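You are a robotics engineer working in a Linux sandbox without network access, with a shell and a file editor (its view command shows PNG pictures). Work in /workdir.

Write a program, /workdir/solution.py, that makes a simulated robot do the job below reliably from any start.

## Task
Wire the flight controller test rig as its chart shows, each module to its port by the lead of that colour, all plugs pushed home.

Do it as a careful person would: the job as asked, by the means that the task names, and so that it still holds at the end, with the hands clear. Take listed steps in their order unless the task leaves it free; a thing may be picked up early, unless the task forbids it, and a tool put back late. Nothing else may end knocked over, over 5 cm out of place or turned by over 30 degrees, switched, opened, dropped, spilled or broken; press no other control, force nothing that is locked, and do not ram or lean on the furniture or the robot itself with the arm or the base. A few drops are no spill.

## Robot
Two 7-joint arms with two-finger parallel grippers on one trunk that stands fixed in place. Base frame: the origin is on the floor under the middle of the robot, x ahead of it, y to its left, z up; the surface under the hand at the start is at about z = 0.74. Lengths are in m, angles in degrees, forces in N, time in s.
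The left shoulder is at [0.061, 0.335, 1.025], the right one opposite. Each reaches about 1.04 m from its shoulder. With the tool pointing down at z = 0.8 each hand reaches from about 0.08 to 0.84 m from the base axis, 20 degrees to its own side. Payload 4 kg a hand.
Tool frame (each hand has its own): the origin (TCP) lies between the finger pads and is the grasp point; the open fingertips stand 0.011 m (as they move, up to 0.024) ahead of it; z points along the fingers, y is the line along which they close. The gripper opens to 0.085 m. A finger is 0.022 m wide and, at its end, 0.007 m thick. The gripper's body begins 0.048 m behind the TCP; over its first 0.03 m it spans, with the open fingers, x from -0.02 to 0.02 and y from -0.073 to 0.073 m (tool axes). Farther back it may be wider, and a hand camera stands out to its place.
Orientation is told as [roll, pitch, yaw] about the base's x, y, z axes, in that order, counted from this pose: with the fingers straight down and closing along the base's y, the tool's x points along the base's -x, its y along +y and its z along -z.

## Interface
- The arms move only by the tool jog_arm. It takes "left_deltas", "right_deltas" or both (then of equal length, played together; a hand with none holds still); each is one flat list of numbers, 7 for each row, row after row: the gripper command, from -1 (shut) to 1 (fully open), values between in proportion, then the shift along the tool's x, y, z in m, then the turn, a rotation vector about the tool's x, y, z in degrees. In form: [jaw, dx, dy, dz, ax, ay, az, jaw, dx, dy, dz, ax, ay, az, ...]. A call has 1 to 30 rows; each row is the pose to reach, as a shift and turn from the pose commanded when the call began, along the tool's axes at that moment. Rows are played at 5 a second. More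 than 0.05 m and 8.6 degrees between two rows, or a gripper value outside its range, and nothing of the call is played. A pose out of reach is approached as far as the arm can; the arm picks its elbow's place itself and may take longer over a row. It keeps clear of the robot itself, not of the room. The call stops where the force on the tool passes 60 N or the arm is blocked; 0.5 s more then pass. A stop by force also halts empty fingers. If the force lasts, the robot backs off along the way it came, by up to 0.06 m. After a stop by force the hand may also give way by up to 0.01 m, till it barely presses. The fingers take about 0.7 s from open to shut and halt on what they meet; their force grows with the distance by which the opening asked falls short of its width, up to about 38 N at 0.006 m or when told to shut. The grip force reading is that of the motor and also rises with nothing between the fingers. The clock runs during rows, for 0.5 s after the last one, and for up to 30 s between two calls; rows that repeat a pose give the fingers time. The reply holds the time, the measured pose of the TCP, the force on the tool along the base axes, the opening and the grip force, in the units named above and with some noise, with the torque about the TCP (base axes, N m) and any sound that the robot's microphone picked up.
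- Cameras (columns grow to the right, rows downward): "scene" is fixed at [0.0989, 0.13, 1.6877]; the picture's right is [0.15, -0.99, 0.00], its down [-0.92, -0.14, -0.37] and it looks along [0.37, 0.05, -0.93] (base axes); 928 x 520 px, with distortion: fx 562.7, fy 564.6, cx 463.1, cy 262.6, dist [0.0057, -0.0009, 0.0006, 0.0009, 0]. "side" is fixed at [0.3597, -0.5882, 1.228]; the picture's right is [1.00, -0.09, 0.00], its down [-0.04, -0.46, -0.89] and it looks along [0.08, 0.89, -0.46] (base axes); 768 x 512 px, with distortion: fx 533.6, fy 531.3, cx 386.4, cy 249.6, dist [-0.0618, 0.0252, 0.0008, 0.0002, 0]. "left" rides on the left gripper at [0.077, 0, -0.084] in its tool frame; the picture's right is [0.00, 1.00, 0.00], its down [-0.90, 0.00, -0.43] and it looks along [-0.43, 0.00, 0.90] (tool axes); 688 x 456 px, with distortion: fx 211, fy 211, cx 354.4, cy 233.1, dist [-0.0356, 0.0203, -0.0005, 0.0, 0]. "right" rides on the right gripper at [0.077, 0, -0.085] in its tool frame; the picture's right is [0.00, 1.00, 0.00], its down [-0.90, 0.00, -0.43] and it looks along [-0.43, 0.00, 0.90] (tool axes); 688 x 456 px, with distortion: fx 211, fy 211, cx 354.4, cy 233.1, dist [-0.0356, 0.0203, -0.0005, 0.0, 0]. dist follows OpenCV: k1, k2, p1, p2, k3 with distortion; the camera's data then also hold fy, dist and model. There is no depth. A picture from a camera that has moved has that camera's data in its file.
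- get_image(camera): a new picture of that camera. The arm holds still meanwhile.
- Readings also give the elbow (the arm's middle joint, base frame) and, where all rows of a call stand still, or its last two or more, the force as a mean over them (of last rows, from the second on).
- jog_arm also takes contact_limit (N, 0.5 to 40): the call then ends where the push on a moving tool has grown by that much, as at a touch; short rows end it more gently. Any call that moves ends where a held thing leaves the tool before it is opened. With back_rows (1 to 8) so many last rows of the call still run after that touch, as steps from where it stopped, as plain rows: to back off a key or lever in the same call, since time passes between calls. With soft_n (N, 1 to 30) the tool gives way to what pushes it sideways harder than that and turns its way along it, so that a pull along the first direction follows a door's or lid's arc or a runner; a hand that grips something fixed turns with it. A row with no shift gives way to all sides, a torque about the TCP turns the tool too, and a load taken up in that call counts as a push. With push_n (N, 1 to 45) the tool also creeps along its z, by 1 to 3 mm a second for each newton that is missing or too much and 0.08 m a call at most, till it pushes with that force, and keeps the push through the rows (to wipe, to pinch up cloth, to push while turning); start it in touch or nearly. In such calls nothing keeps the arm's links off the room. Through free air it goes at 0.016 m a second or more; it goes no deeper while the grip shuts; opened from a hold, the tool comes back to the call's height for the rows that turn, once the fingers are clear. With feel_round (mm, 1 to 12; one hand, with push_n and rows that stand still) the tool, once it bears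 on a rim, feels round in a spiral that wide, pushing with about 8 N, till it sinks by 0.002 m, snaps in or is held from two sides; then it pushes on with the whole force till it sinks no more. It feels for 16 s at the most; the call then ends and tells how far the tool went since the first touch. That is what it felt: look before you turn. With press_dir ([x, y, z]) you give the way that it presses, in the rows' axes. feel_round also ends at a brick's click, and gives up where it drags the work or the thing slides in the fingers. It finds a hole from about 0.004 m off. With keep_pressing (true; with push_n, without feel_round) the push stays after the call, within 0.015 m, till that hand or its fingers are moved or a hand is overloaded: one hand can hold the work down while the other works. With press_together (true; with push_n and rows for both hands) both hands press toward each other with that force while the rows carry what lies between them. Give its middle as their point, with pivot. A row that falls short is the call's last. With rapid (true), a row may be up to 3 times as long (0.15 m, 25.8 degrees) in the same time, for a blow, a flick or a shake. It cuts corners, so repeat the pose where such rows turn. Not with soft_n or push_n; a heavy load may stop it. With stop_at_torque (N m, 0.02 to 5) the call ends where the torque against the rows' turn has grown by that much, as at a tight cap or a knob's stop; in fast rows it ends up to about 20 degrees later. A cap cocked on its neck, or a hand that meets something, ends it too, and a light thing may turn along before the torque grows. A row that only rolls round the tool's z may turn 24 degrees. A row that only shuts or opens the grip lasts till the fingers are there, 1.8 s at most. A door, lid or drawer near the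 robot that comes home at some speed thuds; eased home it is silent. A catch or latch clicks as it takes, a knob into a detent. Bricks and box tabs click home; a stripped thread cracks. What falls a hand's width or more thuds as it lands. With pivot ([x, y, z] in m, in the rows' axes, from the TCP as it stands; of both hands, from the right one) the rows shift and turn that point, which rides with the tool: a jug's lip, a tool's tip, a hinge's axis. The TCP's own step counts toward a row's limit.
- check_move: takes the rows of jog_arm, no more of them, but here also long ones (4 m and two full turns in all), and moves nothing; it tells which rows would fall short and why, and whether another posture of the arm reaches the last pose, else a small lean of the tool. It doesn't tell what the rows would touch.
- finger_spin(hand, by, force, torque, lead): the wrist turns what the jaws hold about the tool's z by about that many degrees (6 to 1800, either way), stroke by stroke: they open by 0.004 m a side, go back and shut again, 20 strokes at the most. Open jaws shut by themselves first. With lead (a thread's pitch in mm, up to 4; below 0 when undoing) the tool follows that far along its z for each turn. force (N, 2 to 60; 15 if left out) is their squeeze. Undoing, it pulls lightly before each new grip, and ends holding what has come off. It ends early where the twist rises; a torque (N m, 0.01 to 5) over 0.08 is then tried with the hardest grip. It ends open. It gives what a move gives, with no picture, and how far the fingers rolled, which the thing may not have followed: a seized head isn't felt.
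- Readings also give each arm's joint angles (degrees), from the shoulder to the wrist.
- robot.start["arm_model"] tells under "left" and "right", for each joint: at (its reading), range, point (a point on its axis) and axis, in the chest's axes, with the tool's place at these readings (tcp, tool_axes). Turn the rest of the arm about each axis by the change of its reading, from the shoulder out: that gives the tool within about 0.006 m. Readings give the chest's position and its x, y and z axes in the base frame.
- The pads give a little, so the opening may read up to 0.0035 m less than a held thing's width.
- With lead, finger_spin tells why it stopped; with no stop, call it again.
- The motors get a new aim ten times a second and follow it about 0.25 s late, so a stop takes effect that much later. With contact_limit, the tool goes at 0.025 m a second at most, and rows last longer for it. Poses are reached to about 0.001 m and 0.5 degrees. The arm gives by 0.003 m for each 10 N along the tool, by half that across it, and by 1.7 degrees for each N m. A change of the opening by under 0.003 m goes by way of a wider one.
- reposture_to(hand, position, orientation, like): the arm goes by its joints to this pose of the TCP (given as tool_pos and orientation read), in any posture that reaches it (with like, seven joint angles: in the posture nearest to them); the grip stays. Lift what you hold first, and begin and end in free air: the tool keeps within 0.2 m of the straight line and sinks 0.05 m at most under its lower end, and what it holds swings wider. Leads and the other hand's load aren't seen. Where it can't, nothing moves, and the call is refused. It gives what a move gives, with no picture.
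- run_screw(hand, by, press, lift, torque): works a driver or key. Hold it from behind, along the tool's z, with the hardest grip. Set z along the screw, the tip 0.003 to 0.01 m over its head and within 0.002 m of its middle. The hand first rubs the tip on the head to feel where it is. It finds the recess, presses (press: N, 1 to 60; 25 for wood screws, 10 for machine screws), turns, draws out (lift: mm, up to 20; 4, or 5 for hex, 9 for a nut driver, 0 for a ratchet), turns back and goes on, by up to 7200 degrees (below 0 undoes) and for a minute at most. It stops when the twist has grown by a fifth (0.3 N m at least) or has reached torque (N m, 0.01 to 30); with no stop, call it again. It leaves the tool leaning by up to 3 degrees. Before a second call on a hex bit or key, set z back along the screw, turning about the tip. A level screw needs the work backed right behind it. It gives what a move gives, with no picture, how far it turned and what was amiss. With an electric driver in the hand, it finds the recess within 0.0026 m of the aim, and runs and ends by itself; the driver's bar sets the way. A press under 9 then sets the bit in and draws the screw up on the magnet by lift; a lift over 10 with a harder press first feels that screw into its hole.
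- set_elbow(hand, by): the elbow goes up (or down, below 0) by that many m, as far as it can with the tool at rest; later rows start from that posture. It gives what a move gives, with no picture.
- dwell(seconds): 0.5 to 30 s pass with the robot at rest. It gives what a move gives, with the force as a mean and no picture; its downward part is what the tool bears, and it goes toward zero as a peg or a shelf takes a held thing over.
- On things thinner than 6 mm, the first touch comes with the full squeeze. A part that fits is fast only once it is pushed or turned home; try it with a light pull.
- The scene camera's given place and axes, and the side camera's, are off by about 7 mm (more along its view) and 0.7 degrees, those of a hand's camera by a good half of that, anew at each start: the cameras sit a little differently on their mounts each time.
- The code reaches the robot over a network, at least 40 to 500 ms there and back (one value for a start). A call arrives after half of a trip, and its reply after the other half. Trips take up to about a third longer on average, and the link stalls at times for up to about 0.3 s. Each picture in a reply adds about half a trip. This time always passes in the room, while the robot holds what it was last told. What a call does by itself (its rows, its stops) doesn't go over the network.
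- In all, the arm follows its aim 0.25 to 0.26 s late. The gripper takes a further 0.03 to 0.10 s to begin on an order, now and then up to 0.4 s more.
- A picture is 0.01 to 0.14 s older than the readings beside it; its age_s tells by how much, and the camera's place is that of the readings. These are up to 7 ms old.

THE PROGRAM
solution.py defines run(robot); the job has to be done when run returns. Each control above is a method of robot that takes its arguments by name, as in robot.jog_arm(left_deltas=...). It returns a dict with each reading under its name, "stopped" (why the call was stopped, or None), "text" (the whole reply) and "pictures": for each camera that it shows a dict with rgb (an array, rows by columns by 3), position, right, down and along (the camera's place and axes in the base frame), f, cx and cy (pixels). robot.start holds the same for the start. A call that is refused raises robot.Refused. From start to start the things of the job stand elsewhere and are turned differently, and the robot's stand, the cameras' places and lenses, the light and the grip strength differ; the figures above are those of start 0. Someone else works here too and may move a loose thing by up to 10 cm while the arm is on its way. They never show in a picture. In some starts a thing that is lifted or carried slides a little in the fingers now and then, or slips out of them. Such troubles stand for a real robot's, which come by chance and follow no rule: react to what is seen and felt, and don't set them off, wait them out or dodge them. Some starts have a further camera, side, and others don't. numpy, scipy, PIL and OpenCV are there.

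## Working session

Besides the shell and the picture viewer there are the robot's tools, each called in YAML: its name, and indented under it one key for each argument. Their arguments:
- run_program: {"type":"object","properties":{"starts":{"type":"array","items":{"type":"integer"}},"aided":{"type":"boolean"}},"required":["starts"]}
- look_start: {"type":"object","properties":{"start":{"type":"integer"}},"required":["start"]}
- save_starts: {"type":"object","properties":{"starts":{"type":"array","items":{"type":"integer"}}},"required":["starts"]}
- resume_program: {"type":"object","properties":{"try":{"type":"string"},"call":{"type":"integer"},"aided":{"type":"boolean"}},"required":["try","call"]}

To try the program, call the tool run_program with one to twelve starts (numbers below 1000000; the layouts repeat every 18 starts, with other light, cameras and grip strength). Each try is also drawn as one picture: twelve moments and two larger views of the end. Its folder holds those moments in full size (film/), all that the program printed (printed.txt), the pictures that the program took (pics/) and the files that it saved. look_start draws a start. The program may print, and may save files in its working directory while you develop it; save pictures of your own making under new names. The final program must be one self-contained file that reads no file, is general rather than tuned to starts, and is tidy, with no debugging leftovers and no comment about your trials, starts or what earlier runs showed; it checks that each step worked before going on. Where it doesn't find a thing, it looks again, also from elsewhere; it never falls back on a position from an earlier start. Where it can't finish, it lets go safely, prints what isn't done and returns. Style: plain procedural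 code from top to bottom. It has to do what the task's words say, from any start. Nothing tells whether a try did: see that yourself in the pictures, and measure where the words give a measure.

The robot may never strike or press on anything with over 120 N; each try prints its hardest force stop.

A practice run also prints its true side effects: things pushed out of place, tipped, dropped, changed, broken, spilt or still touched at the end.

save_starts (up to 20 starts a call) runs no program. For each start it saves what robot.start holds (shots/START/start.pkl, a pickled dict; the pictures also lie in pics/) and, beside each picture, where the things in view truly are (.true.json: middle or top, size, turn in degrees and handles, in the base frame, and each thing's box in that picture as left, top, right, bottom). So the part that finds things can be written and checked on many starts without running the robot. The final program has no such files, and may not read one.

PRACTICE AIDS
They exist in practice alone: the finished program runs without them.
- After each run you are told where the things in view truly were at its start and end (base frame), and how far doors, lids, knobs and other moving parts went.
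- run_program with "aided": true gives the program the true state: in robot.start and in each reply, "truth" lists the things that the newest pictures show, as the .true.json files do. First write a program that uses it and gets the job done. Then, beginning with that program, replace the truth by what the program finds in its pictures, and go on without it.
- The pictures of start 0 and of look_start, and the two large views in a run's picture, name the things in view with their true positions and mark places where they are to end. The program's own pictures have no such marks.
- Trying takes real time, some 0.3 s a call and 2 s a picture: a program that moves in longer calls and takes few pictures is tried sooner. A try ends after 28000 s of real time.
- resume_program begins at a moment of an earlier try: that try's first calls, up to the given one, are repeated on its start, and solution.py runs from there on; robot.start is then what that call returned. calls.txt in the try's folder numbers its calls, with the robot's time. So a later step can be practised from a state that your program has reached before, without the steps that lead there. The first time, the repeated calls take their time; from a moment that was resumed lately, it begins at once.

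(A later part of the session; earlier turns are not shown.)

```bash
cd /workdir && python3 lg.py 013_start0 013_start1 013_start3 013_start5 | cut -c1-260 && python3 show.py 013_start1 ov
```

```text
## 013_start0
22 Y(146,-101,15)>(225,-240,-29)/(210,-45) c2 g[0,13,7,0,2.1] L-94 land+0,+4,h116
44 R(36,-126,-5)>D/(150,-165) c5 L58 land-4,-6,h-71
69 R(146,-171,-71)>POWER
87 O(138,129,-11)>MOTORS/(90,-15) c4 L-81/-40 land+42,-5,h60
117 O(132,-20,60)>F
138 W(73,263,25)>(210,225,44)/(165,-15) c2 w14.7 L101 land+3,+14,h-86
161 G(126,40,-4)>C/(135,225) c1 L-70/-35 land+33,-35,h99
187 G(168,190,99)>COMPASS
206 W(205,16,-31)>E/(90,120) c0 L-80 gap5.3 NOSNAP land+14,+12,h109
239 W(104,132,109)>CAMERA m0.09
259 Y(212,-54,131)>A/(150,225) c1 L-55/-21 land+38,-39,h62
291 Y(188,186,62)>RECEIVER
311 B(131,-220,31)>B/(90,-150) c1 L82 land+4,-19,h-56
340 B(94,-169,-56)>VIDEO g[0,-4,7,0,2.2]
368  END 12 0
## 013_start1
22 B(61,-192,17)>(225,-15,39)/(210,-270) c1 L93 land-9,-5,h-67
47 Y(97,-110,-8)>(225,-150,52)/(135,-330) c5 g[0,-14,7,0,2.1] L117/110 land+12,-14,h-49
69 R(42,-65,4)>D/(135,-210) c0 L69 land-9,-4,h-120
98 R(126,-214,-120)>POWER w13.0
118 O(49,189,15)>F/(135,-255) c3 L65 land+8,-11,h-175
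150 O(143,-266,-175)>MOTORS gap5.9 NOSNAP gap4.6 NOSNAP
184 O(185,-210,-57)>MOTORS m0.12 w15.3
204 G(96,17,-6)>COMPASS/(75,45) c6 L86 land+18,-19,h-129
230 G(93,26,-129)>C g[180,-4,7,0,0.1]
245 G(126,54,-104)>C
264 W(196,94,0)>CAMERA/(120,-90) c0 L76 land+18,-4,h-132
293 W(138,-94,-132)>E m0.11
310 Y(212,-155,89)>A/(150,225) c1 w13.2 L-55/-21 land+8,-6,h131
343 Y(158,219,131)>RECEIVER
363 B(219,-11,45)>B/(150,-150) c0 m0.12 L67 gap3.0 NOSNAP NOSNAP land+8,+10,h-52
400 B(158,-140,-52)>B/(150,-150) c0 L67 land+10,+7,h179
425 B(160,-143,179)>VIDEO g[180,-4,7,0,1.7] w12.7
441 B-socket(14,57,0)>B/(150,-150) c0 !!448:pop L67 land+31,+19,h-70
469 B(181,-131,-70)>VIDEO
496  END 12 4
## 013_start3
22 Y(98,-155,22)>(225,-45,43)/(195,-300) c1 L97 land+16,+13,h-98
48 R(50,-61,10)>D/(105,-255) c3 L79 land+3,+8,h-57
77 R(108,-247,-57)>POWER
96 O(110,110,5)>F/(120,-240) c4 L68 land+38,-23,h-178
128 O(158,-263,-178)>MOTORS g[180,-4,7,0,0.8]
143 MISS b1 O-socket(14,-95,0)>F/(120,-240) c4 !!151:pop L68 land+20,-5,h-101
170 MISS b1 O(140,-245,-101)>MOTORS gap3.9 NOSNAP gap4.6 NOSNAP
199 MISS b1 O(95,-266,-46)>MOTORS m0.11 w13.3
218 MISS b1 G(104,24,-43)>C/(90,195) c0 L-80/-50 land+41,-16,h70
244 MISS b1 G(131,179,70)>COMPASS
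264 MISS b1 W(170,201,14)>E/(90,135) c0 L-81/-20 land+31,-48,h55
290 MISS b1 W(121,87,55)>CAMERA g[0,-4,7,0,3.0] gap11.1 NOSNAP gap-2.1
314 MISS b1 Y(213,-287,-103)>A/(150,225) c1 L-55/-21 gap12.0 NOSNAP gap5.5 NOSNAP !!348:REACH[26.5, 28.9, 5.3, 145.0, 174.7, 0.1, -16.7] land+90,-12,h72
352 Y(240,213,72)>A/(150,225) c1 L-55/-41 gap11.7 NOSNAP gap5.7 NOSNAP land+30,-19,h70
386 Y(180,206,70)>A/(150,225) c1 m0.11 w14.6 L-55/-21 land+30,+3,h-156
412 Y(180,228,-156)>RECEIVER g[180,-4,7,0,0.0] w13.2
425 Y(249,239,154)>RECEIVER gap12.3 NOSNAP gap5.3 NOSNAP
453 Y(216,211,67)>RECEIVER m0.14 w13.3
473 B(196,-192,16)>B/(90,-120) c0 L80 land+21,-28,h-53
502 B(111,-148,-53)>VIDEO g[0,-4,7,0,3.0] home:MOTORS=0.0312 reseat MOTORS w13.1 !!534:pop
546  END 12 6
## 013_start5
22 Y(62,-137,-15)>(225,-45,39)/(210,-300) c1 g[0,-14,7,0,1.5] L93 land+8,+12,h-66
46 R(68,-49,86)>D/(75,-240) c1 L86 land+5,-14,h-58
71 R(80,-254,-58)>POWER
89 O(133,49,-9)>MOTORS/(150,0) c0 g[0,-4,7,0,3.0] L-65 land-10,-22,h86
117 O(140,-22,86)>F
135 W(75,264,24)>(225,210,52)/(150,-30) c0 L107 land+5,+7,h-89
157 G(62,19,-13)>C/(150,210) c1 g[0,-4,7,0,3.0] L-65/-40 land+24,-30,h99
183 G(174,180,99)>COMPASS w12.7 gap6.4 NOSNAP gap6.6 NOSNAP
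209 G(85,218,56)>COMPASS
225 W(219,219,112)>E/(90,135) c0 L-81 !!233:REACH[31.1, 80.0, 115.2, 107.8, 108.6, -117.5, -175.3] short None [31.1, 80.0, 115.2, 107.8, 108.6, -117.5, -175.3] !!234:REACH[31.2, 79.9, 115.2, 108.1, 108.8, -117.4, -175.1] fell short None [31.2, 79.9, 115.2, 108
238 MISS b0 W(84,-209,115)>E/(90,135) c0 m0.52 g[0,-4,-6,0,11.4] land+65,-25,h-112
245 W(187,40,-130)>E/(90,135) c0 g[180,-4,7,0,0.0] L-111/69 land-20,+18,h98
267 W(70,153,98)>E/(90,135) c0 L-81 land+16,+12,h74
294 W(106,147,74)>CAMERA m0.13 w15.1 gap14.1 NOSNAP
319 Y(219,-52,82)>A/(150,225) c1 w13.1 L-55/-28 land+20,-18,h133
348 Y(170,207,133)>RECEIVER
368 B(153,-254,-9)>VIDEO/(135,15) c0 g[0,-4,7,0,1.6] L-65 land+12,+12,h99
398 B(147,27,99)>B w12.9 gap6.6 NOSNAP gap6.4 NOSNAP
429 B(210,-28,97)>B home:COMPASS=0.0303 home:C=0.0343 reseat C !!463:pop
473  END 12 5
```

View /workdir/tmp/m.png

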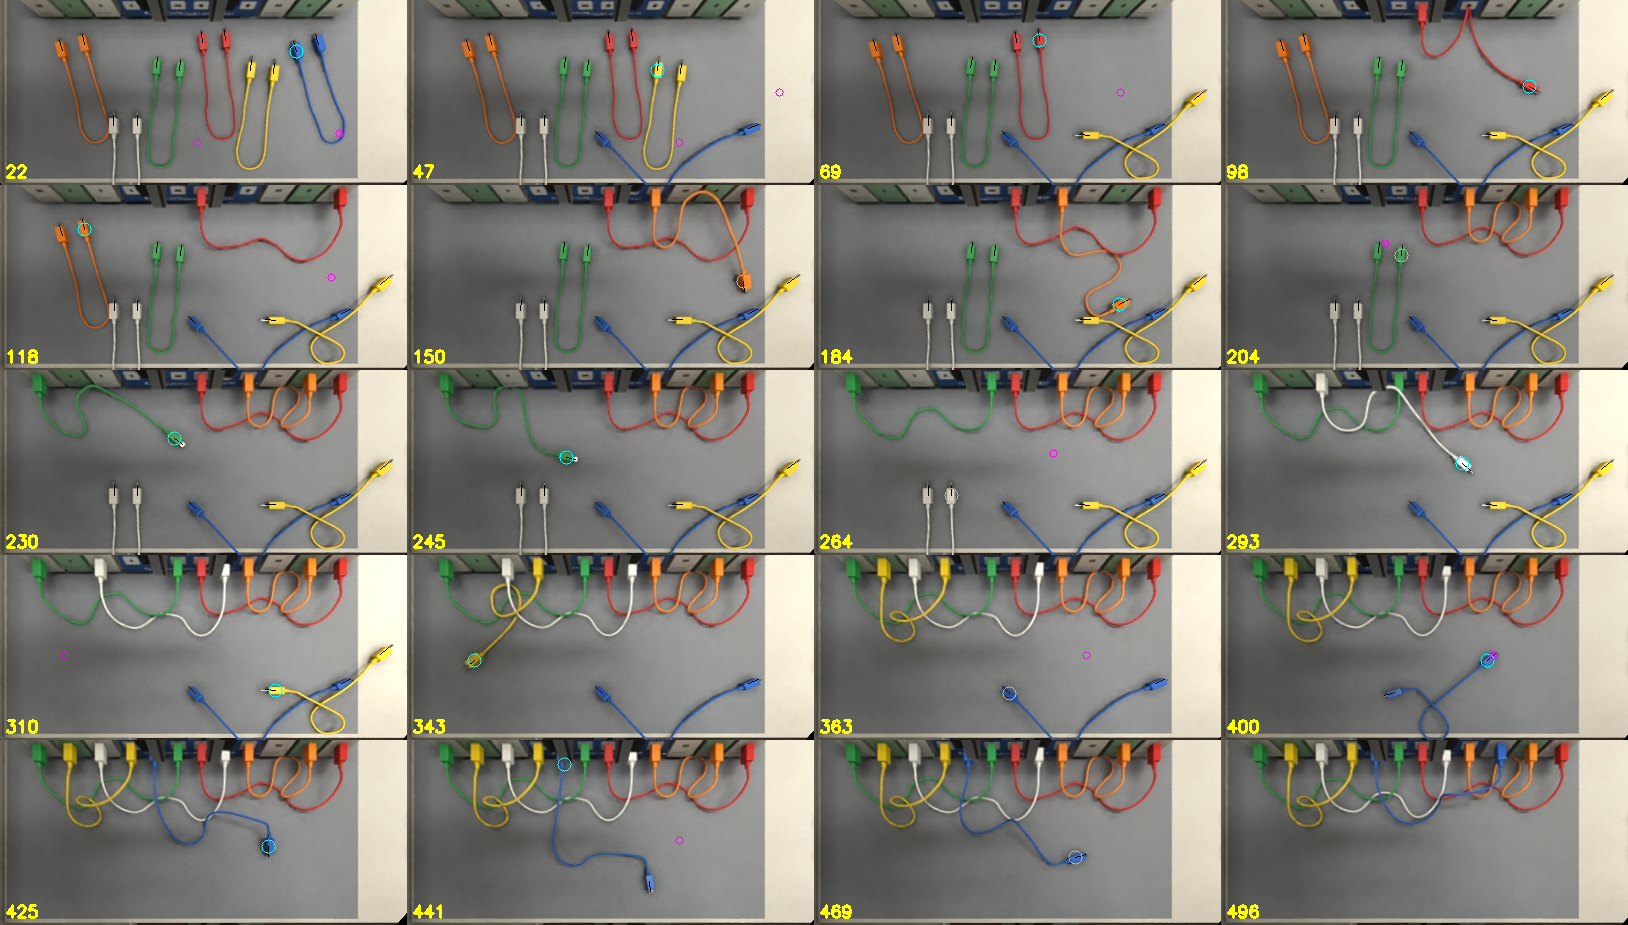

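```bash
cd /workdir && ls && wc -l src/*.py && cat src/a_head.py src/d_motion.py src/e_survey.py
```

```text
build.sh
dev_base.py
dv.py
fake.py
geo.py
kin.py
lg.py
lg.sh
old
pics
runs
shots
show.py
sim.py
solution.py
src
start0
t1.py
t10.py
t11.py
t12.py
t13.py
t14.py
t15.py
t16.py
t17.py
t18.py
t19.py
t2.py
t20.py
t21.py
t22.py
t23.py
t24.py
t3.py
t4.py
t5.py
t6.py
t7.py
t8.py
t9.py
tmp
   54 src/a_head.py
   60 src/b_camera.py
  100 src/c_rig.py
   96 src/d_motion.py
   86 src/e_survey.py
  177 src/f_plugs.py
   89 src/g_grip.py
  119 src/h_plan.py
  196 src/i_handle.py
   20 src/x_collect.py
   35 src/x_run.py
   39 src/z_dev.py
 1071 total
"""Wires the flight controller test rig: each module to its port by the lead that the chart names."""
import cv2
import numpy as np
from scipy.optimize import least_squares
from scipy.spatial.transform import Rotation

# The chart: lead colour -> (module, port).
CHART = {"green": ("COMPASS", "C"), "yellow": ("RECEIVER", "A"), "white": ("CAMERA", "E"),
         "blue": ("VIDEO", "B"), "orange": ("MOTORS", "F"), "red": ("POWER", "D")}
ORDER = ("red", "orange", "green", "white", "yellow", "blue")

# The rig's frame: origin on the table under the middle of its face, x into it, y to the left, z up.
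SOCKETS = {"COMPASS": (0.245, "usb"), "RECEIVER": (0.195, "jack"), "CAMERA": (0.145, "jack"),
           "A": (0.095, "jack"), "B": (0.057, "usb"), "C": (0.019, "usb"),
           "D": (-0.019, "barrel"), "E": (-0.057, "jack"), "F": (-0.095, "barrel"),
           "VIDEO": (-0.145, "usb"), "MOTORS": (-0.195, "barrel"), "POWER": (-0.245, "barrel")}
SOCKET_HEIGHT = 0.036
SOCKET_MOUTH = {"usb": (0.0102, 0.0043), "jack": (0.0051, 0.0051), "barrel": (0.0071, 0.0071)}
RIG_HEIGHT, RIG_DEPTH, RIG_HALF = 0.074, 0.05, 0.266
TABLE_Z = 0.74

MAT = (-0.292, -0.309, 0.335)  # its front, right and left edges
TABLE = (-0.298, -0.395)  # the front edge, and where the next workplace begins on the right
WALL = 0.34

# A plug's body: half its length, width and height. Hues are taken against the grey of the mat.
BODY = np.array([0.014, 0.007, 0.0065])
TIP = {"usb": 0.007, "barrel": 0.009, "jack": 0.014}
HUES = {"red": (-25, 13), "orange": (13, 37), "yellow": (37, 80), "green": (100, 165), "blue": (195, 250)}

WORST_MISFIT = 0.3
# A lead lies in a V with legs this long.
LEG = 0.178
# The held plug's way from a freely hanging lead to a lying one: its distance from the other plug's place, and its height.
LAYING_PATH = ((0.04, 0.42), (0.04, 0.375), (0.11, 0.32), (0.17, 0.24), (0.22, 0.15))
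CARRY_HEIGHT = 0.125

FULL_OPENING, GRIP_OPENING = 0.085, 0.024
FINGER_LENGTH, FINGER_HALF = 0.0242, 0.011
# The hand's outline by distance behind the fingertips: how far it stands out ahead, to the camera's side and sideways.
OUTLINE = np.array([[0.0, 0.011, 0.011, 0.020], [0.03, 0.011, 0.011, 0.022], [0.045, 0.018, 0.018, 0.042],
                    [0.08, 0.02, 0.02, 0.062], [0.085, 0.02, 0.11, 0.067], [0.11, 0.04, 0.11, 0.067],
                    [0.13, 0.045, 0.11, 0.05], [0.35, 0.06, 0.11, 0.06]])
SHOULDER, WRIST_LENGTH = np.array([0.061, 0.335]), 0.31
# Joint angles that turn the left wrist over, high above the table and with the elbow away from the wall.
POSTURES = [[50, 0, 15, 85, 0, 90], [75, 12, 55, 84, 45, 30], [82, 20, 80, 85, 115, -45], [82, 28, 90, 103, 151, -79]]
WORKING_ROLL = 14.0
VIEWPOINTS = ((-0.135, 0.0, 0.245), (-0.10, -0.18, 0.22), (-0.08, 0.16, 0.22))

DOWN = np.diag([-1.0, 1.0, -1.0])
UP = np.array([0.0, 0.0, 1.0])
CORNERS = np.array([[x, y, z] for x in (-1, 1) for y in (-1, 1) for z in (-1, 1)], float)




# ---------------------------------------------------------------- moving the hands

def hand_axes(yaw, tilt=0.0, lean=0.0):
    """The tool's axes with the fingers pointing ahead by tilt and to the left by lean, turned about the vertical by yaw."""
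    return attitude(lean, -tilt, yaw)


def pose(job, hand="left"):
    reading = job["reading"]
    return np.array(reading[hand + "_tool_pos"], float), attitude(*reading[hand + "_orientation"])


def note(job, reading):
    job["reading"] = reading
    job["heard"] += [line for line in reading["text"].splitlines() if line.startswith("heard")]


def jog(job, rows, hand="left", **options):
    """Plays rows of shift and turn with the hand's present opening. Returns why it stopped, or None."""
    jaw = float(np.clip(2 * job["opening"][hand] / FULL_OPENING - 1, -1, 1))
    flat = [float(value) for row in rows for value in (jaw, *row)]
    note(job, job["robot"].jog_arm(**{hand + "_deltas": flat}, **options))
    return job["reading"]["stopped"]


def travel(job, goals, step=0.035, rest=1, hand="left", **options):
    """Takes the hand through goals, each a place and axes, in straight lines. Returns whether it got there."""
    origin, frame = place, axes = pose(job, hand)
    path = []
    for goal, goal_axes in goals:
        turn = Rotation.from_matrix(axes.T @ goal_axes).as_rotvec(degrees=True)
        count = int(max(1, np.ceil(np.linalg.norm(goal - place) / step), np.ceil(np.linalg.norm(turn) / 7.5)))
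        for part in np.arange(1, count + 1) / count:
            path.append((place + (goal - place) * part,
                         axes @ Rotation.from_rotvec(turn * part, degrees=True).as_matrix()))
        place, axes = goal, goal_axes
    path += path[-1:] * rest
    for first in range(0, len(path), 30):
        piece = path[first:first + 30]
        rows = [[*(frame.T @ (place - origin)), *Rotation.from_matrix(frame.T @ axes).as_rotvec(degrees=True)]
                for place, axes in piece]
        stopped = jog(job, rows, hand, **options)
        origin, frame = piece[-1]
        place, axes = pose(job, hand)
        if stopped or np.linalg.norm(place - origin) > 0.008 or Rotation.from_matrix(axes.T @ frame).magnitude() > 0.06:
            return False
    return True


def settle(job, place, axes, within=0.0005, tries=3):
    """Corrects what the left hand is still off from a pose. Returns the distance that is left."""
    for _ in range(tries):
        now, now_axes = pose(job)
        if np.linalg.norm(now - place) < within and Rotation.from_matrix(now_axes.T @ axes).magnitude() < 0.008:
            break
        travel(job, [(place, axes)])
    return float(np.linalg.norm(pose(job)[0] - place))


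def set_opening(job, opening):
    """Opens or shuts the left hand where it stands and returns the width reached."""
    job["opening"]["left"] = opening
    jog(job, [np.zeros(6)])
    return job["reading"]["left_grip_width"]


def take_picture(job):
    return job["robot"].get_image(camera="left")["pictures"]["left"]


def take_view(job):
    return make_view(take_picture(job), job["mount"])


def raised(goal, by):
    return goal[0] + by * UP, goal[1]


def within_reach(goal):
    """A pose tipped from or towards the shoulder so that the wrist stays where the arm reaches well at that height."""
    place, axes = goal
    outward = np.r_[place[:2] - SHOULDER, 0.0]
    span = np.linalg.norm(outward)
    shortest, longest = (np.interp(place[2] - TABLE_Z, [0.05, 0.13, 0.25, 0.42], limits)
                         for limits in ([0.2, 0.28, 0.32, 0.40], [0.72, 0.70, 0.60, 0.47]))
    slant = axes[:, 2] @ outward / span
    wanted = np.clip(slant, min((span - longest) / WRIST_LENGTH, 0.8), max((span - shortest) / WRIST_LENGTH, 0.0))
    turn = np.cross(outward / span, UP) * (np.arcsin(wanted) - np.arcsin(slant))
    return place, Rotation.from_rotvec(turn).as_matrix() @ axes


def above(goal, height=CARRY_HEIGHT):
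    """A pose, raised if need be to this height of the tool over the table."""
    return within_reach(raised(goal, max(0.0, TABLE_Z + height - goal[0][2])))


# ---------------------------------------------------------------- getting ready

def arm_at(job, joints):
    """The left tool's place and axes at these joint angles, and a point on each joint's axis."""
    start = job["robot"].start
    model = start["arm_model"]["left"]
    turn, shift, points = np.eye(3), np.array(start["chest position"], float), []
    for at, point, axis, angle in zip(model["at"], np.array(model["point"]), np.array(model["axis"]), joints):
        points.append(turn @ point + shift)
        spin = Rotation.from_rotvec(axis * (angle - at), degrees=True).as_matrix()
        turn, shift = turn @ spin, shift + turn @ (point - spin @ point)
    return turn @ model["tcp"] + shift, turn @ np.array(model["tool_axes"]).T, points


def take_posture(job, goal, joints):
    """Takes the left arm by its joints to a pose, in the posture nearest to these angles. Returns whether it got there."""
    try:
        note(job, job["robot"].reposture_to(
            hand="left", position=goal[0].tolist(), like=[float(angle) for angle in joints],
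            orientation=Rotation.from_matrix(goal[1] @ DOWN).as_euler("xyz", degrees=True).tolist()))
    except job["robot"].Refused:
        return False
    return not job["reading"]["stopped"]


def ease_arm(job):
    """Swings the elbow back to its working side, where the joints have most room; the hand ends where it was."""
    place, axes = pose(job)

    def strain(joints):
        at, at_axes, points = arm_at(job, joints)
        elbow, wrist = points[3] - points[1], points[5] - points[1]
        right = np.cross(wrist, UP)
        swing = np.degrees(np.arctan2(elbow @ right, elbow @ np.cross(right, wrist) / np.linalg.norm(wrist)))
        wanted = np.interp(np.degrees(np.arctan2(wrist[1], wrist[0])), [-65, -25], [25, 42])
        return np.r_[(at - place) * 300, Rotation.from_matrix(at_axes.T @ axes).as_rotvec(degrees=True), swing - wanted]

    now = np.array(job["reading"]["left_joint angles"])
    if abs(strain(now)[-1]) > 10:
        seed = now if now[5] < 0 < now[1] else [*POSTURES[-1], WORKING_ROLL]
        take_posture(job, (place, axes), least_squares(strain, seed, max_nfev=40).x)


def move_over(job, goal):
    """Takes the hand up and across to over a pose, and eases the arm there. Returns whether it got there."""
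    arrived = travel(job, [above(pose(job)), above(goal)], step=0.025)
    if arrived:
        ease_arm(job)
    return arrived


def make_room(job):
    """Parks the right hand and brings the left arm into a posture in which its wrist can turn far both ways."""
    place = pose(job, "right")[0]
    parked = travel(job, [(np.array([0.38, place[1], 1.1]), hand_axes(0)), (np.array([0.35, -0.47, 1.1]), hand_axes(20))],
                    step=0.045, hand="right")
    rolls = np.linspace(job["reading"]["left_joint angles"][6], WORKING_ROLL, len(POSTURES) + 1)[1:]
    return parked and all(take_posture(job, arm_at(job, joints)[:2], joints) for joints in np.c_[POSTURES, rolls])


def rig_pose(job, ahead, left, height, yaw=0.0, tilt=0.0):
    """A pose of the hand told in the rig's frame."""
    return from_rig(job["rig"], [ahead, left, height]), hand_axes(job["rig"][3] + yaw, tilt)


def measure_rig(job):
    """Finds the rig from above, then measures it and the hand camera's mount on its sockets from nearby."""
    for left in (0.2, 0.05, 0.3):
        travel(job, [(np.array([0.40, left, 1.02]), hand_axes(0))])
        score, job["rig"] = find_rig(take_view(job))
        if score > 0.45:
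            break
    else:
        return False
    pictures = []
    for looks in ([(-0.09, -0.05, 0.09, 0, 12)],
                  [(-0.06, -0.19, 0.07, 0, 18), (-0.065, -0.17, 0.07, -30, 5), (-0.06, -0.08, 0.07, 35, 18),
                   (-0.06, 0.08, 0.07, -30, 12), (-0.065, 0.16, 0.07, 25, 5)]):
        for look in looks:
            travel(job, [rig_pose(job, *look)], rest=3)
            pictures.append(take_picture(job))
        job["rig"], job["mount"], count, miss = fit_rig(pictures, job["rig"], job["mount"])
        print("rig", job["rig"].round(4), "mount", job["mount"].round(4), count, miss)
    return count >= 15 and miss < 0.35
```

```bash
cd /workdir && cat src/f_plugs.py src/g_grip.py
```

```text
# ---------------------------------------------------------------- finding the leads

def ramp(value, low, high):
    return np.clip((value - low) / (high - low), 0, 1)


def mat_colour(job, view):
    grid = plane_grid(np.array([-0.15, 0.0, 0.0]), [0, 1, 0], [1, 0, 0], 0.3, 0.13, 0.004)
    colours = sample(view["rgb"], project(view, from_rig(job["rig"], grid))).reshape(-1, 3).astype(np.float32)
    level = colours.sum(1)
    return np.maximum(np.median(colours[level >= 0.6 * np.percentile(level, 95)], axis=0), 1)


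def colour_masks(rgb, grey):
    """How surely each pixel has each lead's hue, how surely it has none, and its brightness against the mat's."""
    r, g, b = np.moveaxis(rgb.astype(np.float32) / grey, -1, 0)
    warm, leafy, total = r - (g + b) / 2, 0.866 * (g - b), r + g + b
    hue = (np.degrees(np.arctan2(leafy, warm)) + 60) % 360 - 60
    strength = ramp(np.hypot(warm, leafy) / (total + 0.15), 0.07, 0.2)
    return {colour: strength * ((hue >= low) & (hue < high)) for colour, (low, high) in HUES.items()}, 1 - strength, total / 3


def flatten(job, view, centre, half, step):
    """A part of a picture laid flat at the height of a lying plug's axis, with a mask for each lead, in the rig's frame."""
    grid = plane_grid(np.array([*centre, BODY[2]]), [0, 1, 0], [1, 0, 0], half[1], half[0], step)
    eye = to_rig(job["rig"], view["origin"])
    rgb = sample(view["rgb"], project(view, from_rig(job["rig"], grid)))
    masks, plain, level = colour_masks(rgb, mat_colour(job, view))
    floor = eye + (grid - eye) * eye[2] / (eye[2] - BODY[2])
    known = (rgb.max(-1) > 0) & (grid[..., 0] < -0.003) & (floor[..., 0] > TABLE[0]) & (floor[..., 1] > TABLE[1])
    for name in job["wired"]:
        corners = CORNERS * BODY + [-BODY[0], SOCKETS[name][0], SOCKET_HEIGHT]
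        known &= outside_of(corners, eye, grid[..., :2].reshape(-1, 2)).reshape(known.shape) > 0.003
    on_mat = known & (floor[..., 0] > MAT[0] + 0.003) & (floor[..., 1] > MAT[1] + 0.003) & (floor[..., 1] < MAT[2] - 0.003)
    bare = (on_mat & (plain > 0.9) & (level > 0.3)).astype(np.float32)
    weight = bare
    for _ in range(3):
        spread = (0, 0), 0.009 / step
        ground = (cv2.GaussianBlur(level * weight, *spread) + 1e-4) / (cv2.GaussianBlur(weight, *spread) + 1e-4)
        weight = bare * (level < 1.08 * ground)
    masks["white"] = ramp(level / ground, 1.12, 1.36) * plain ** 3 * on_mat
    return {"xy": grid[..., :2], "eye": eye, "step": step, "known": known, "on_mat": on_mat,
            "masks": {colour: (mask * known).astype(np.float32) for colour, mask in masks.items()}}


def other_masks(sheet, colour):
    return np.max([mask for other, mask in sheet["masks"].items() if other != colour], axis=0)


def in_plug_frame(plug, xy):
    """Distances of points along and across a plug; plug is x, y and heading of its body's middle."""
    local = (xy - plug[:2]) @ turn_z(plug[2])[:2, :2]
    return local[..., 0], local[..., 1]


def outside_of(corners, eye, xy):
    """How far points lie outside the outline that a convex solid casts on the flattened picture."""
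    flat = eye[:2] + (corners[:, :2] - eye[:2]) * ((eye[2] - BODY[2]) / (eye[2] - corners[:, 2:]))
    hull = flat[cv2.convexHull((flat * 1000).astype(np.float32), returnPoints=False)[:, 0]]
    edges = np.roll(hull, -1, axis=0) - hull
    normals = edges[:, ::-1] * [1, -1] / (np.linalg.norm(edges, axis=1, keepdims=True) + 1e-9)
    return (normals @ xy.T - (normals * hull).sum(1)[:, None]).max(0)


def plug_misfit(state, eye, xy, mask, hidden, blur):
    """Where a colour mask differs from a lying plug; state is the plug and by how much the mask is swollen."""
    corners = (CORNERS * BODY) @ turn_z(state[2]).T + [state[0], state[1], BODY[2]]
    along, across = in_plug_frame(state, xy)
    back = -BODY[0] - along
    body = outside_of(corners, eye, xy) - state[3]
    top = outside_of(corners[CORNERS[:, 2] > 0], eye, xy) - state[3]
    tail = np.maximum(np.abs(across) - np.interp(back, [0, 0.009, 0.011], [0.0032, 0.0024, 0.0012]), np.abs(back - 0.007) - 0.011)
    wedge = np.maximum(np.abs(across) - np.interp(back, [0, 0.009, 0.02], [0.004, 0.004, 0.007]), -back)
    least = ramp(-np.minimum(top, tail), -blur, blur)
    whole = ramp(-np.minimum(body, tail), -blur, blur)
    most = ramp(-np.minimum(body, wedge), -blur, blur)
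    missing = 0.7 * np.maximum(least - mask, 0) + 0.3 * np.maximum(whole - mask, 0)
    return missing * (1 - 0.6 * hidden) + np.maximum(mask - most, 0) * ramp(-body, -0.009, -0.004)


def fit_plug(sheet, colour, centre, headings):
    """The plug that best explains a colour mask near a place: x, y, heading and the share of its area that disagrees."""
    near = (np.linalg.norm(sheet["xy"] - centre, axis=-1) < 0.031) & sheet["on_mat" if colour == "white" else "known"]
    if near.sum() * sheet["step"] ** 2 < 0.001:
        return np.array([*centre, 0.0, 9.0])
    data = (sheet["eye"], sheet["xy"][near], sheet["masks"][colour][near], other_masks(sheet, colour)[near], 1.5 * sheet["step"])
    starts = sorted(([*centre, heading, 0.0] for heading in headings), key=lambda s: (plug_misfit(np.array(s), *data) ** 2).sum())
    units = np.array([0.001, 0.001, 4.0, 0.0005])
    fits = [least_squares(lambda s, s0=start: np.r_[plug_misfit(s0 + (s - 100) * units, *data), 2 * (s[3] - 100)],
                          np.full(4, 100.0), diff_step=0.001, xtol=1e-5, ftol=1e-3, max_nfev=15) for start in starts[:2]]
    best = int(np.argmin([fit.cost for fit in fits]))
    state = starts[best] + (fits[best].x - 100) * units
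    return np.array([state[0], state[1], wrap(state[2]), 2 * fits[best].cost * sheet["step"] ** 2 / (4 * BODY[0] * BODY[1])])


def find_plugs(sheet, colour, count):
    """What looks like plugs of one colour on the table, the surest first: place, heading and misfit."""
    thick = cv2.GaussianBlur(sheet["masks"][colour], (0, 0), 0.0045 / sheet["step"])
    found = []
    for _ in range(4):
        peak = np.unravel_index(thick.argmax(), thick.shape)
        if thick[peak] < 0.55 or sum(plug[3] < 0.15 for plug in found) >= count:
            break
        blob = (np.linalg.norm(sheet["xy"] - sheet["xy"][peak], axis=-1) < 0.016) & (thick > 0.8 * thick[peak])
        plug = fit_plug(sheet, colour, sheet["xy"][blob].mean(0), np.arange(-180, 180, 20))
        along, across = in_plug_frame(plug, sheet["xy"])
        thick[blob | ((np.abs(along) < 0.021) & (np.abs(across) < 0.011))] = 0
        if all(np.linalg.norm(plug[:2] - other[:2]) > 0.011 for other in found):
            found.append(plug)
    return sorted(found, key=lambda plug: plug[3])[:count]


def look_up(sheet, field, xy):
    """The values of a map of the sheet at these places."""
    cells = np.rint((xy - sheet["xy"][0, 0]) / sheet["step"]).astype(int)
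    return field[np.clip(cells[..., 0], 0, field.shape[0] - 1), np.clip(cells[..., 1], 0, field.shape[1] - 1)]


def draw(sheet, outlines):
    """A map of the sheet that marks what lies within these outlines."""
    marked = np.zeros(sheet["known"].shape, np.uint8)
    for outline in outlines:
        cells = np.rint((np.array(outline) - sheet["xy"][0, 0]) / sheet["step"]).astype(np.int32)
        cv2.fillPoly(marked, [np.ascontiguousarray(cells[:, ::-1])], 1)
    return marked > 0


def distance_to(sheet, marked):
    return np.minimum(cv2.distanceTransform((~marked).astype(np.uint8), cv2.DIST_L2, 5), 1e4) * sheet["step"]


def plug_outline(plug):
    corners = np.array([[0.014, 0.007], [0.024, 0.0], [0.014, -0.007], [-0.014, -0.007], [-0.028, 0.0], [-0.014, 0.007]])
    return plug[:2] + corners @ turn_z(plug[2])[:2, :2].T


def cable_points(sheet, colour):
    """Places along a lead where its cable runs straight and alone, each with the cable's heading."""
    step = sheet["step"]
    smooth = cv2.GaussianBlur(sheet["masks"][colour], (0, 0), 0.0015 / step)
    along_x, along_y = np.gradient(smooth)
    xx, xy, yy = (cv2.GaussianBlur(term, (0, 0), 0.005 / step) for term in (along_x ** 2, along_x * along_y, along_y ** 2))
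    heading = np.degrees(np.arctan2(-2 * xy, yy - xx)) / 2
    ridge = smooth * (np.hypot(2 * xy, xx - yy) > 0.75 * (xx + yy)) * (cv2.GaussianBlur(smooth, (0, 0), 0.008 / step) < 0.26)
    points = []
    while ridge.max() > 0.35 and len(points) < 30:
        peak = np.unravel_index(ridge.argmax(), ridge.shape)
        points.append(np.array([*sheet["xy"][peak], heading[peak], 0.0]))
        ridge[np.linalg.norm(sheet["xy"] - sheet["xy"][peak], axis=-1) < 0.014] = 0
    return points


def survey(job, viewpoint):
    """Looks at the mat from above and returns its flattened picture and the loose plugs of each lead."""
    move_over(job, rig_pose(job, *viewpoint))
    sheet = flatten(job, take_view(job), (-0.16, -0.03), (0.16, 0.38), 0.001)
    return sheet, {colour: find_plugs(sheet, colour, len(set(names) - job["wired"])) for colour, names in CHART.items()}


def looks_home(job, view, colour, socket):
    """Whether a picture from above shows a plug of this colour in a socket, standing out no farther than it should."""
    grid = plane_grid(np.array([-0.028, SOCKETS[socket][0], SOCKET_HEIGHT + BODY[2]]), [0, 1, 0], [1, 0, 0], 0.018, 0.012, 0.0005)
    rgb = sample(view["rgb"], project(view, from_rig(job["rig"], grid))).astype(np.float32)
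    back, aside = -grid[:, 0, 0], np.abs(grid[0, :, 1] - SOCKETS[socket][0])
    top = np.median(rgb[back < 0.024][:, aside < 0.004], axis=(0, 1))
    ground = np.median(rgb[back > 0.026][:, aside > 0.008], axis=(0, 1))
    masks, plain, level = colour_masks(top[None], np.maximum(ground, 1))
    if not (plain * level > 1.25 if colour == "white" else masks[colour] > 0.5):
        print("home", socket, -1)
        return False
    likeness = ramp((rgb - ground) @ (top - ground) / np.sum((top - ground) ** 2), 0.3, 0.7)
    width = likeness[:, aside < 0.011].sum(1)
    length = back.min() + np.ptp(back) * ramp(width / max(width[back < 0.024].mean(), 1), 0.55, 0.85).mean()
    print("home", socket, round(length, 4))
    return length < 0.0305


# ---------------------------------------------------------------- choosing a grip

def fixed_things(job):
    """Points on the rig's face, the wall and the plugs that are home, in the base frame."""
    face = plane_grid(np.array([0.0, 0.0, 0.046]), [0, 1, 0], UP, RIG_HALF, 0.03, 0.006)
    wall = plane_grid(np.array([-0.15, WALL, 0.36]), [1, 0, 0], UP, 0.27, 0.36, 0.015)
    plugs = [CORNERS * BODY + [-BODY[0] - back, SOCKETS[name][0], SOCKET_HEIGHT] for name in job["wired"] for back in (0, 0.01)]
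    return from_rig(job["rig"], np.vstack([face.reshape(-1, 3), wall.reshape(-1, 3), *plugs]))


def clearance(things, goal):
    """How far the hand, opened for a plug, stays from these points."""
    x, y, z = ((things - goal[0]) @ goal[1]).T
    behind = FINGER_LENGTH - z
    ahead, camera, side = (np.interp(behind, OUTLINE[:, 0], column) for column in OUTLINE.T[1:])
    return np.max([-x - ahead, x - camera, np.abs(y) - side, -behind], axis=0).min()


def reach_margin(goal):
    """How far a pose near the table lies within the ring that the left arm reaches."""
    span = np.linalg.norm((goal[0] - WRIST_LENGTH * goal[1][:, 2])[:2] - SHOULDER)
    return min(span - 0.245, 0.72 - span)


def roll_margin(job, xy, heading):
    """About how far the wrist can still turn when the hand has this heading at places in the rig's frame."""
    x, y = np.moveaxis(xy @ turn_z(job["rig"][3])[:2, :2].T + job["rig"][:2] - SHOULDER, -1, 0)
    return 175 - np.abs(85 - 70 * np.hypot(x, y) + 1.1 * np.degrees(np.arctan2(y, x)) - job["rig"][3] - heading)


def grip_pose(job, plug, grip):
    """The hand's pose about a lying plug, with the fingertips just over the height of a lying cable."""
    axes = hand_axes(job["rig"][3] + plug[2] + grip["turn"], grip["tilt"], grip["lean"])
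    tips = np.array([*plug[:2], 0.004 + FINGER_HALF * abs(np.sin(np.radians(grip["tilt"])))])
    return from_rig(job["rig"], tips + grip["along"] * turn_z(plug[2])[:, 0]) - FINGER_LENGTH * axes[:, 2], axes


def can_plug_in(grip):
    return grip["kind"] != "cable" and grip["turn"] == 0 and -0.008 < grip["along"] < -0.003 and grip["tilt"] > -7


def find_grips(job, sheet, loose, colour, target, kind):
    """The grips on a lying plug or cable that the arm reaches and that hit nothing fixed, with costs for what is in their way."""
    things, cables = fixed_things(job), other_masks(sheet, colour)
    neighbours = draw(sheet, [plug_outline(other) for other in sum(loose.values(), [])
                              if kind == "cable" or np.linalg.norm(other[:2] - target[:2]) > 0.009])
    lengthwise, crosswise = turn_z(target[2]).T[:2, :2]
    turn = 0 if abs(target[2]) < 160 and roll_margin(job, target[:2], target[2]) > 20 else 180
    shifts = ((-0.0035, 0.0), (-0.007, 0.4), (0.004, 1.0), (-0.014, 1.5), (0.013, 1.5)) if kind == "plug" else ((0.0, 0.0),)
    slants = ((7, 0), (0, 0), (14, 0), (-6, 0), (21, 0), (-14, 0), (7, 8), (0, 8), (7, -8)) if kind == "plug" else ((0, 0),)
    grips = []
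    for along, along_cost in shifts:
        patch = plane_grid(target[:2] + along * lengthwise, lengthwise, crosswise, 0.012, 0.021, 0.001)
        cable, block = look_up(sheet, cables, patch), look_up(sheet, neighbours, patch)
        clutter = (12 * ramp(block.sum(), 0, 25) + (3 if kind == "plug" else 12) * ramp(cable.sum(), 10, 90)
                   + 8 * ramp(cable[17:26].sum(), 4, 20))
        for tilt, lean in slants:
            grip = {"kind": kind, "target": target, "turn": turn, "along": along, "tilt": tilt, "lean": lean}
            goal = grip_pose(job, target, grip)
            room, reach = clearance(things, goal), reach_margin(goal)
            if room > 0.002 and reach > 0:
                tight = 2 * ramp(-room, -0.009, -0.002) + 2 * ramp(-reach, -0.025, 0.0)
                grips.append({**grip, "cost": float(clutter + along_cost + tight + 0.03 * abs(tilt - 6) + 0.05 * abs(lean))})
    return grips


def socket_grip(socket):
    """The grip that takes a plug out of its socket."""
    return {"kind": "socket", "socket": socket, "target": np.array([-BODY[0], SOCKETS[socket][0], 0.0, 0.0]),
            "turn": 0, "along": -0.007, "tilt": 7, "lean": 0, "cost": 0.0}


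def choose_grip(job, sheet, loose, colour, to_socket):
    """The best way to take a lead: by a loose plug, else by its plug that is home, else by its cable close to a plug."""
    def cost(grip):
        setbacks = sum(other == colour and np.linalg.norm(place - grip["target"][:2]) < 0.03 for other, place in job["failed"])
        nearest = min((np.linalg.norm(plug[:2] - grip["target"][:2]) for plug in loose[colour]), default=0.0)
        detour = {"plug": 5 * (to_socket and not can_plug_in(grip)), "socket": 8, "cable": 8 + 30 * nearest}[grip["kind"]]
        return grip["cost"] + detour + 4.5 * setbacks

    grips = [grip for plug in loose[colour] if plug[3] < WORST_MISFIT for grip in find_grips(job, sheet, loose, colour, plug, "plug")]
    home = [name for name in CHART[colour] if name in job["wired"]]
    if home:
        grips.append(socket_grip(home[0]))
    elif min(map(cost, grips), default=99) > 8:
        grips += [grip for point in cable_points(sheet, colour) for grip in find_grips(job, sheet, loose, colour, point, "cable")]
    return min(grips, key=cost, default=None)
```

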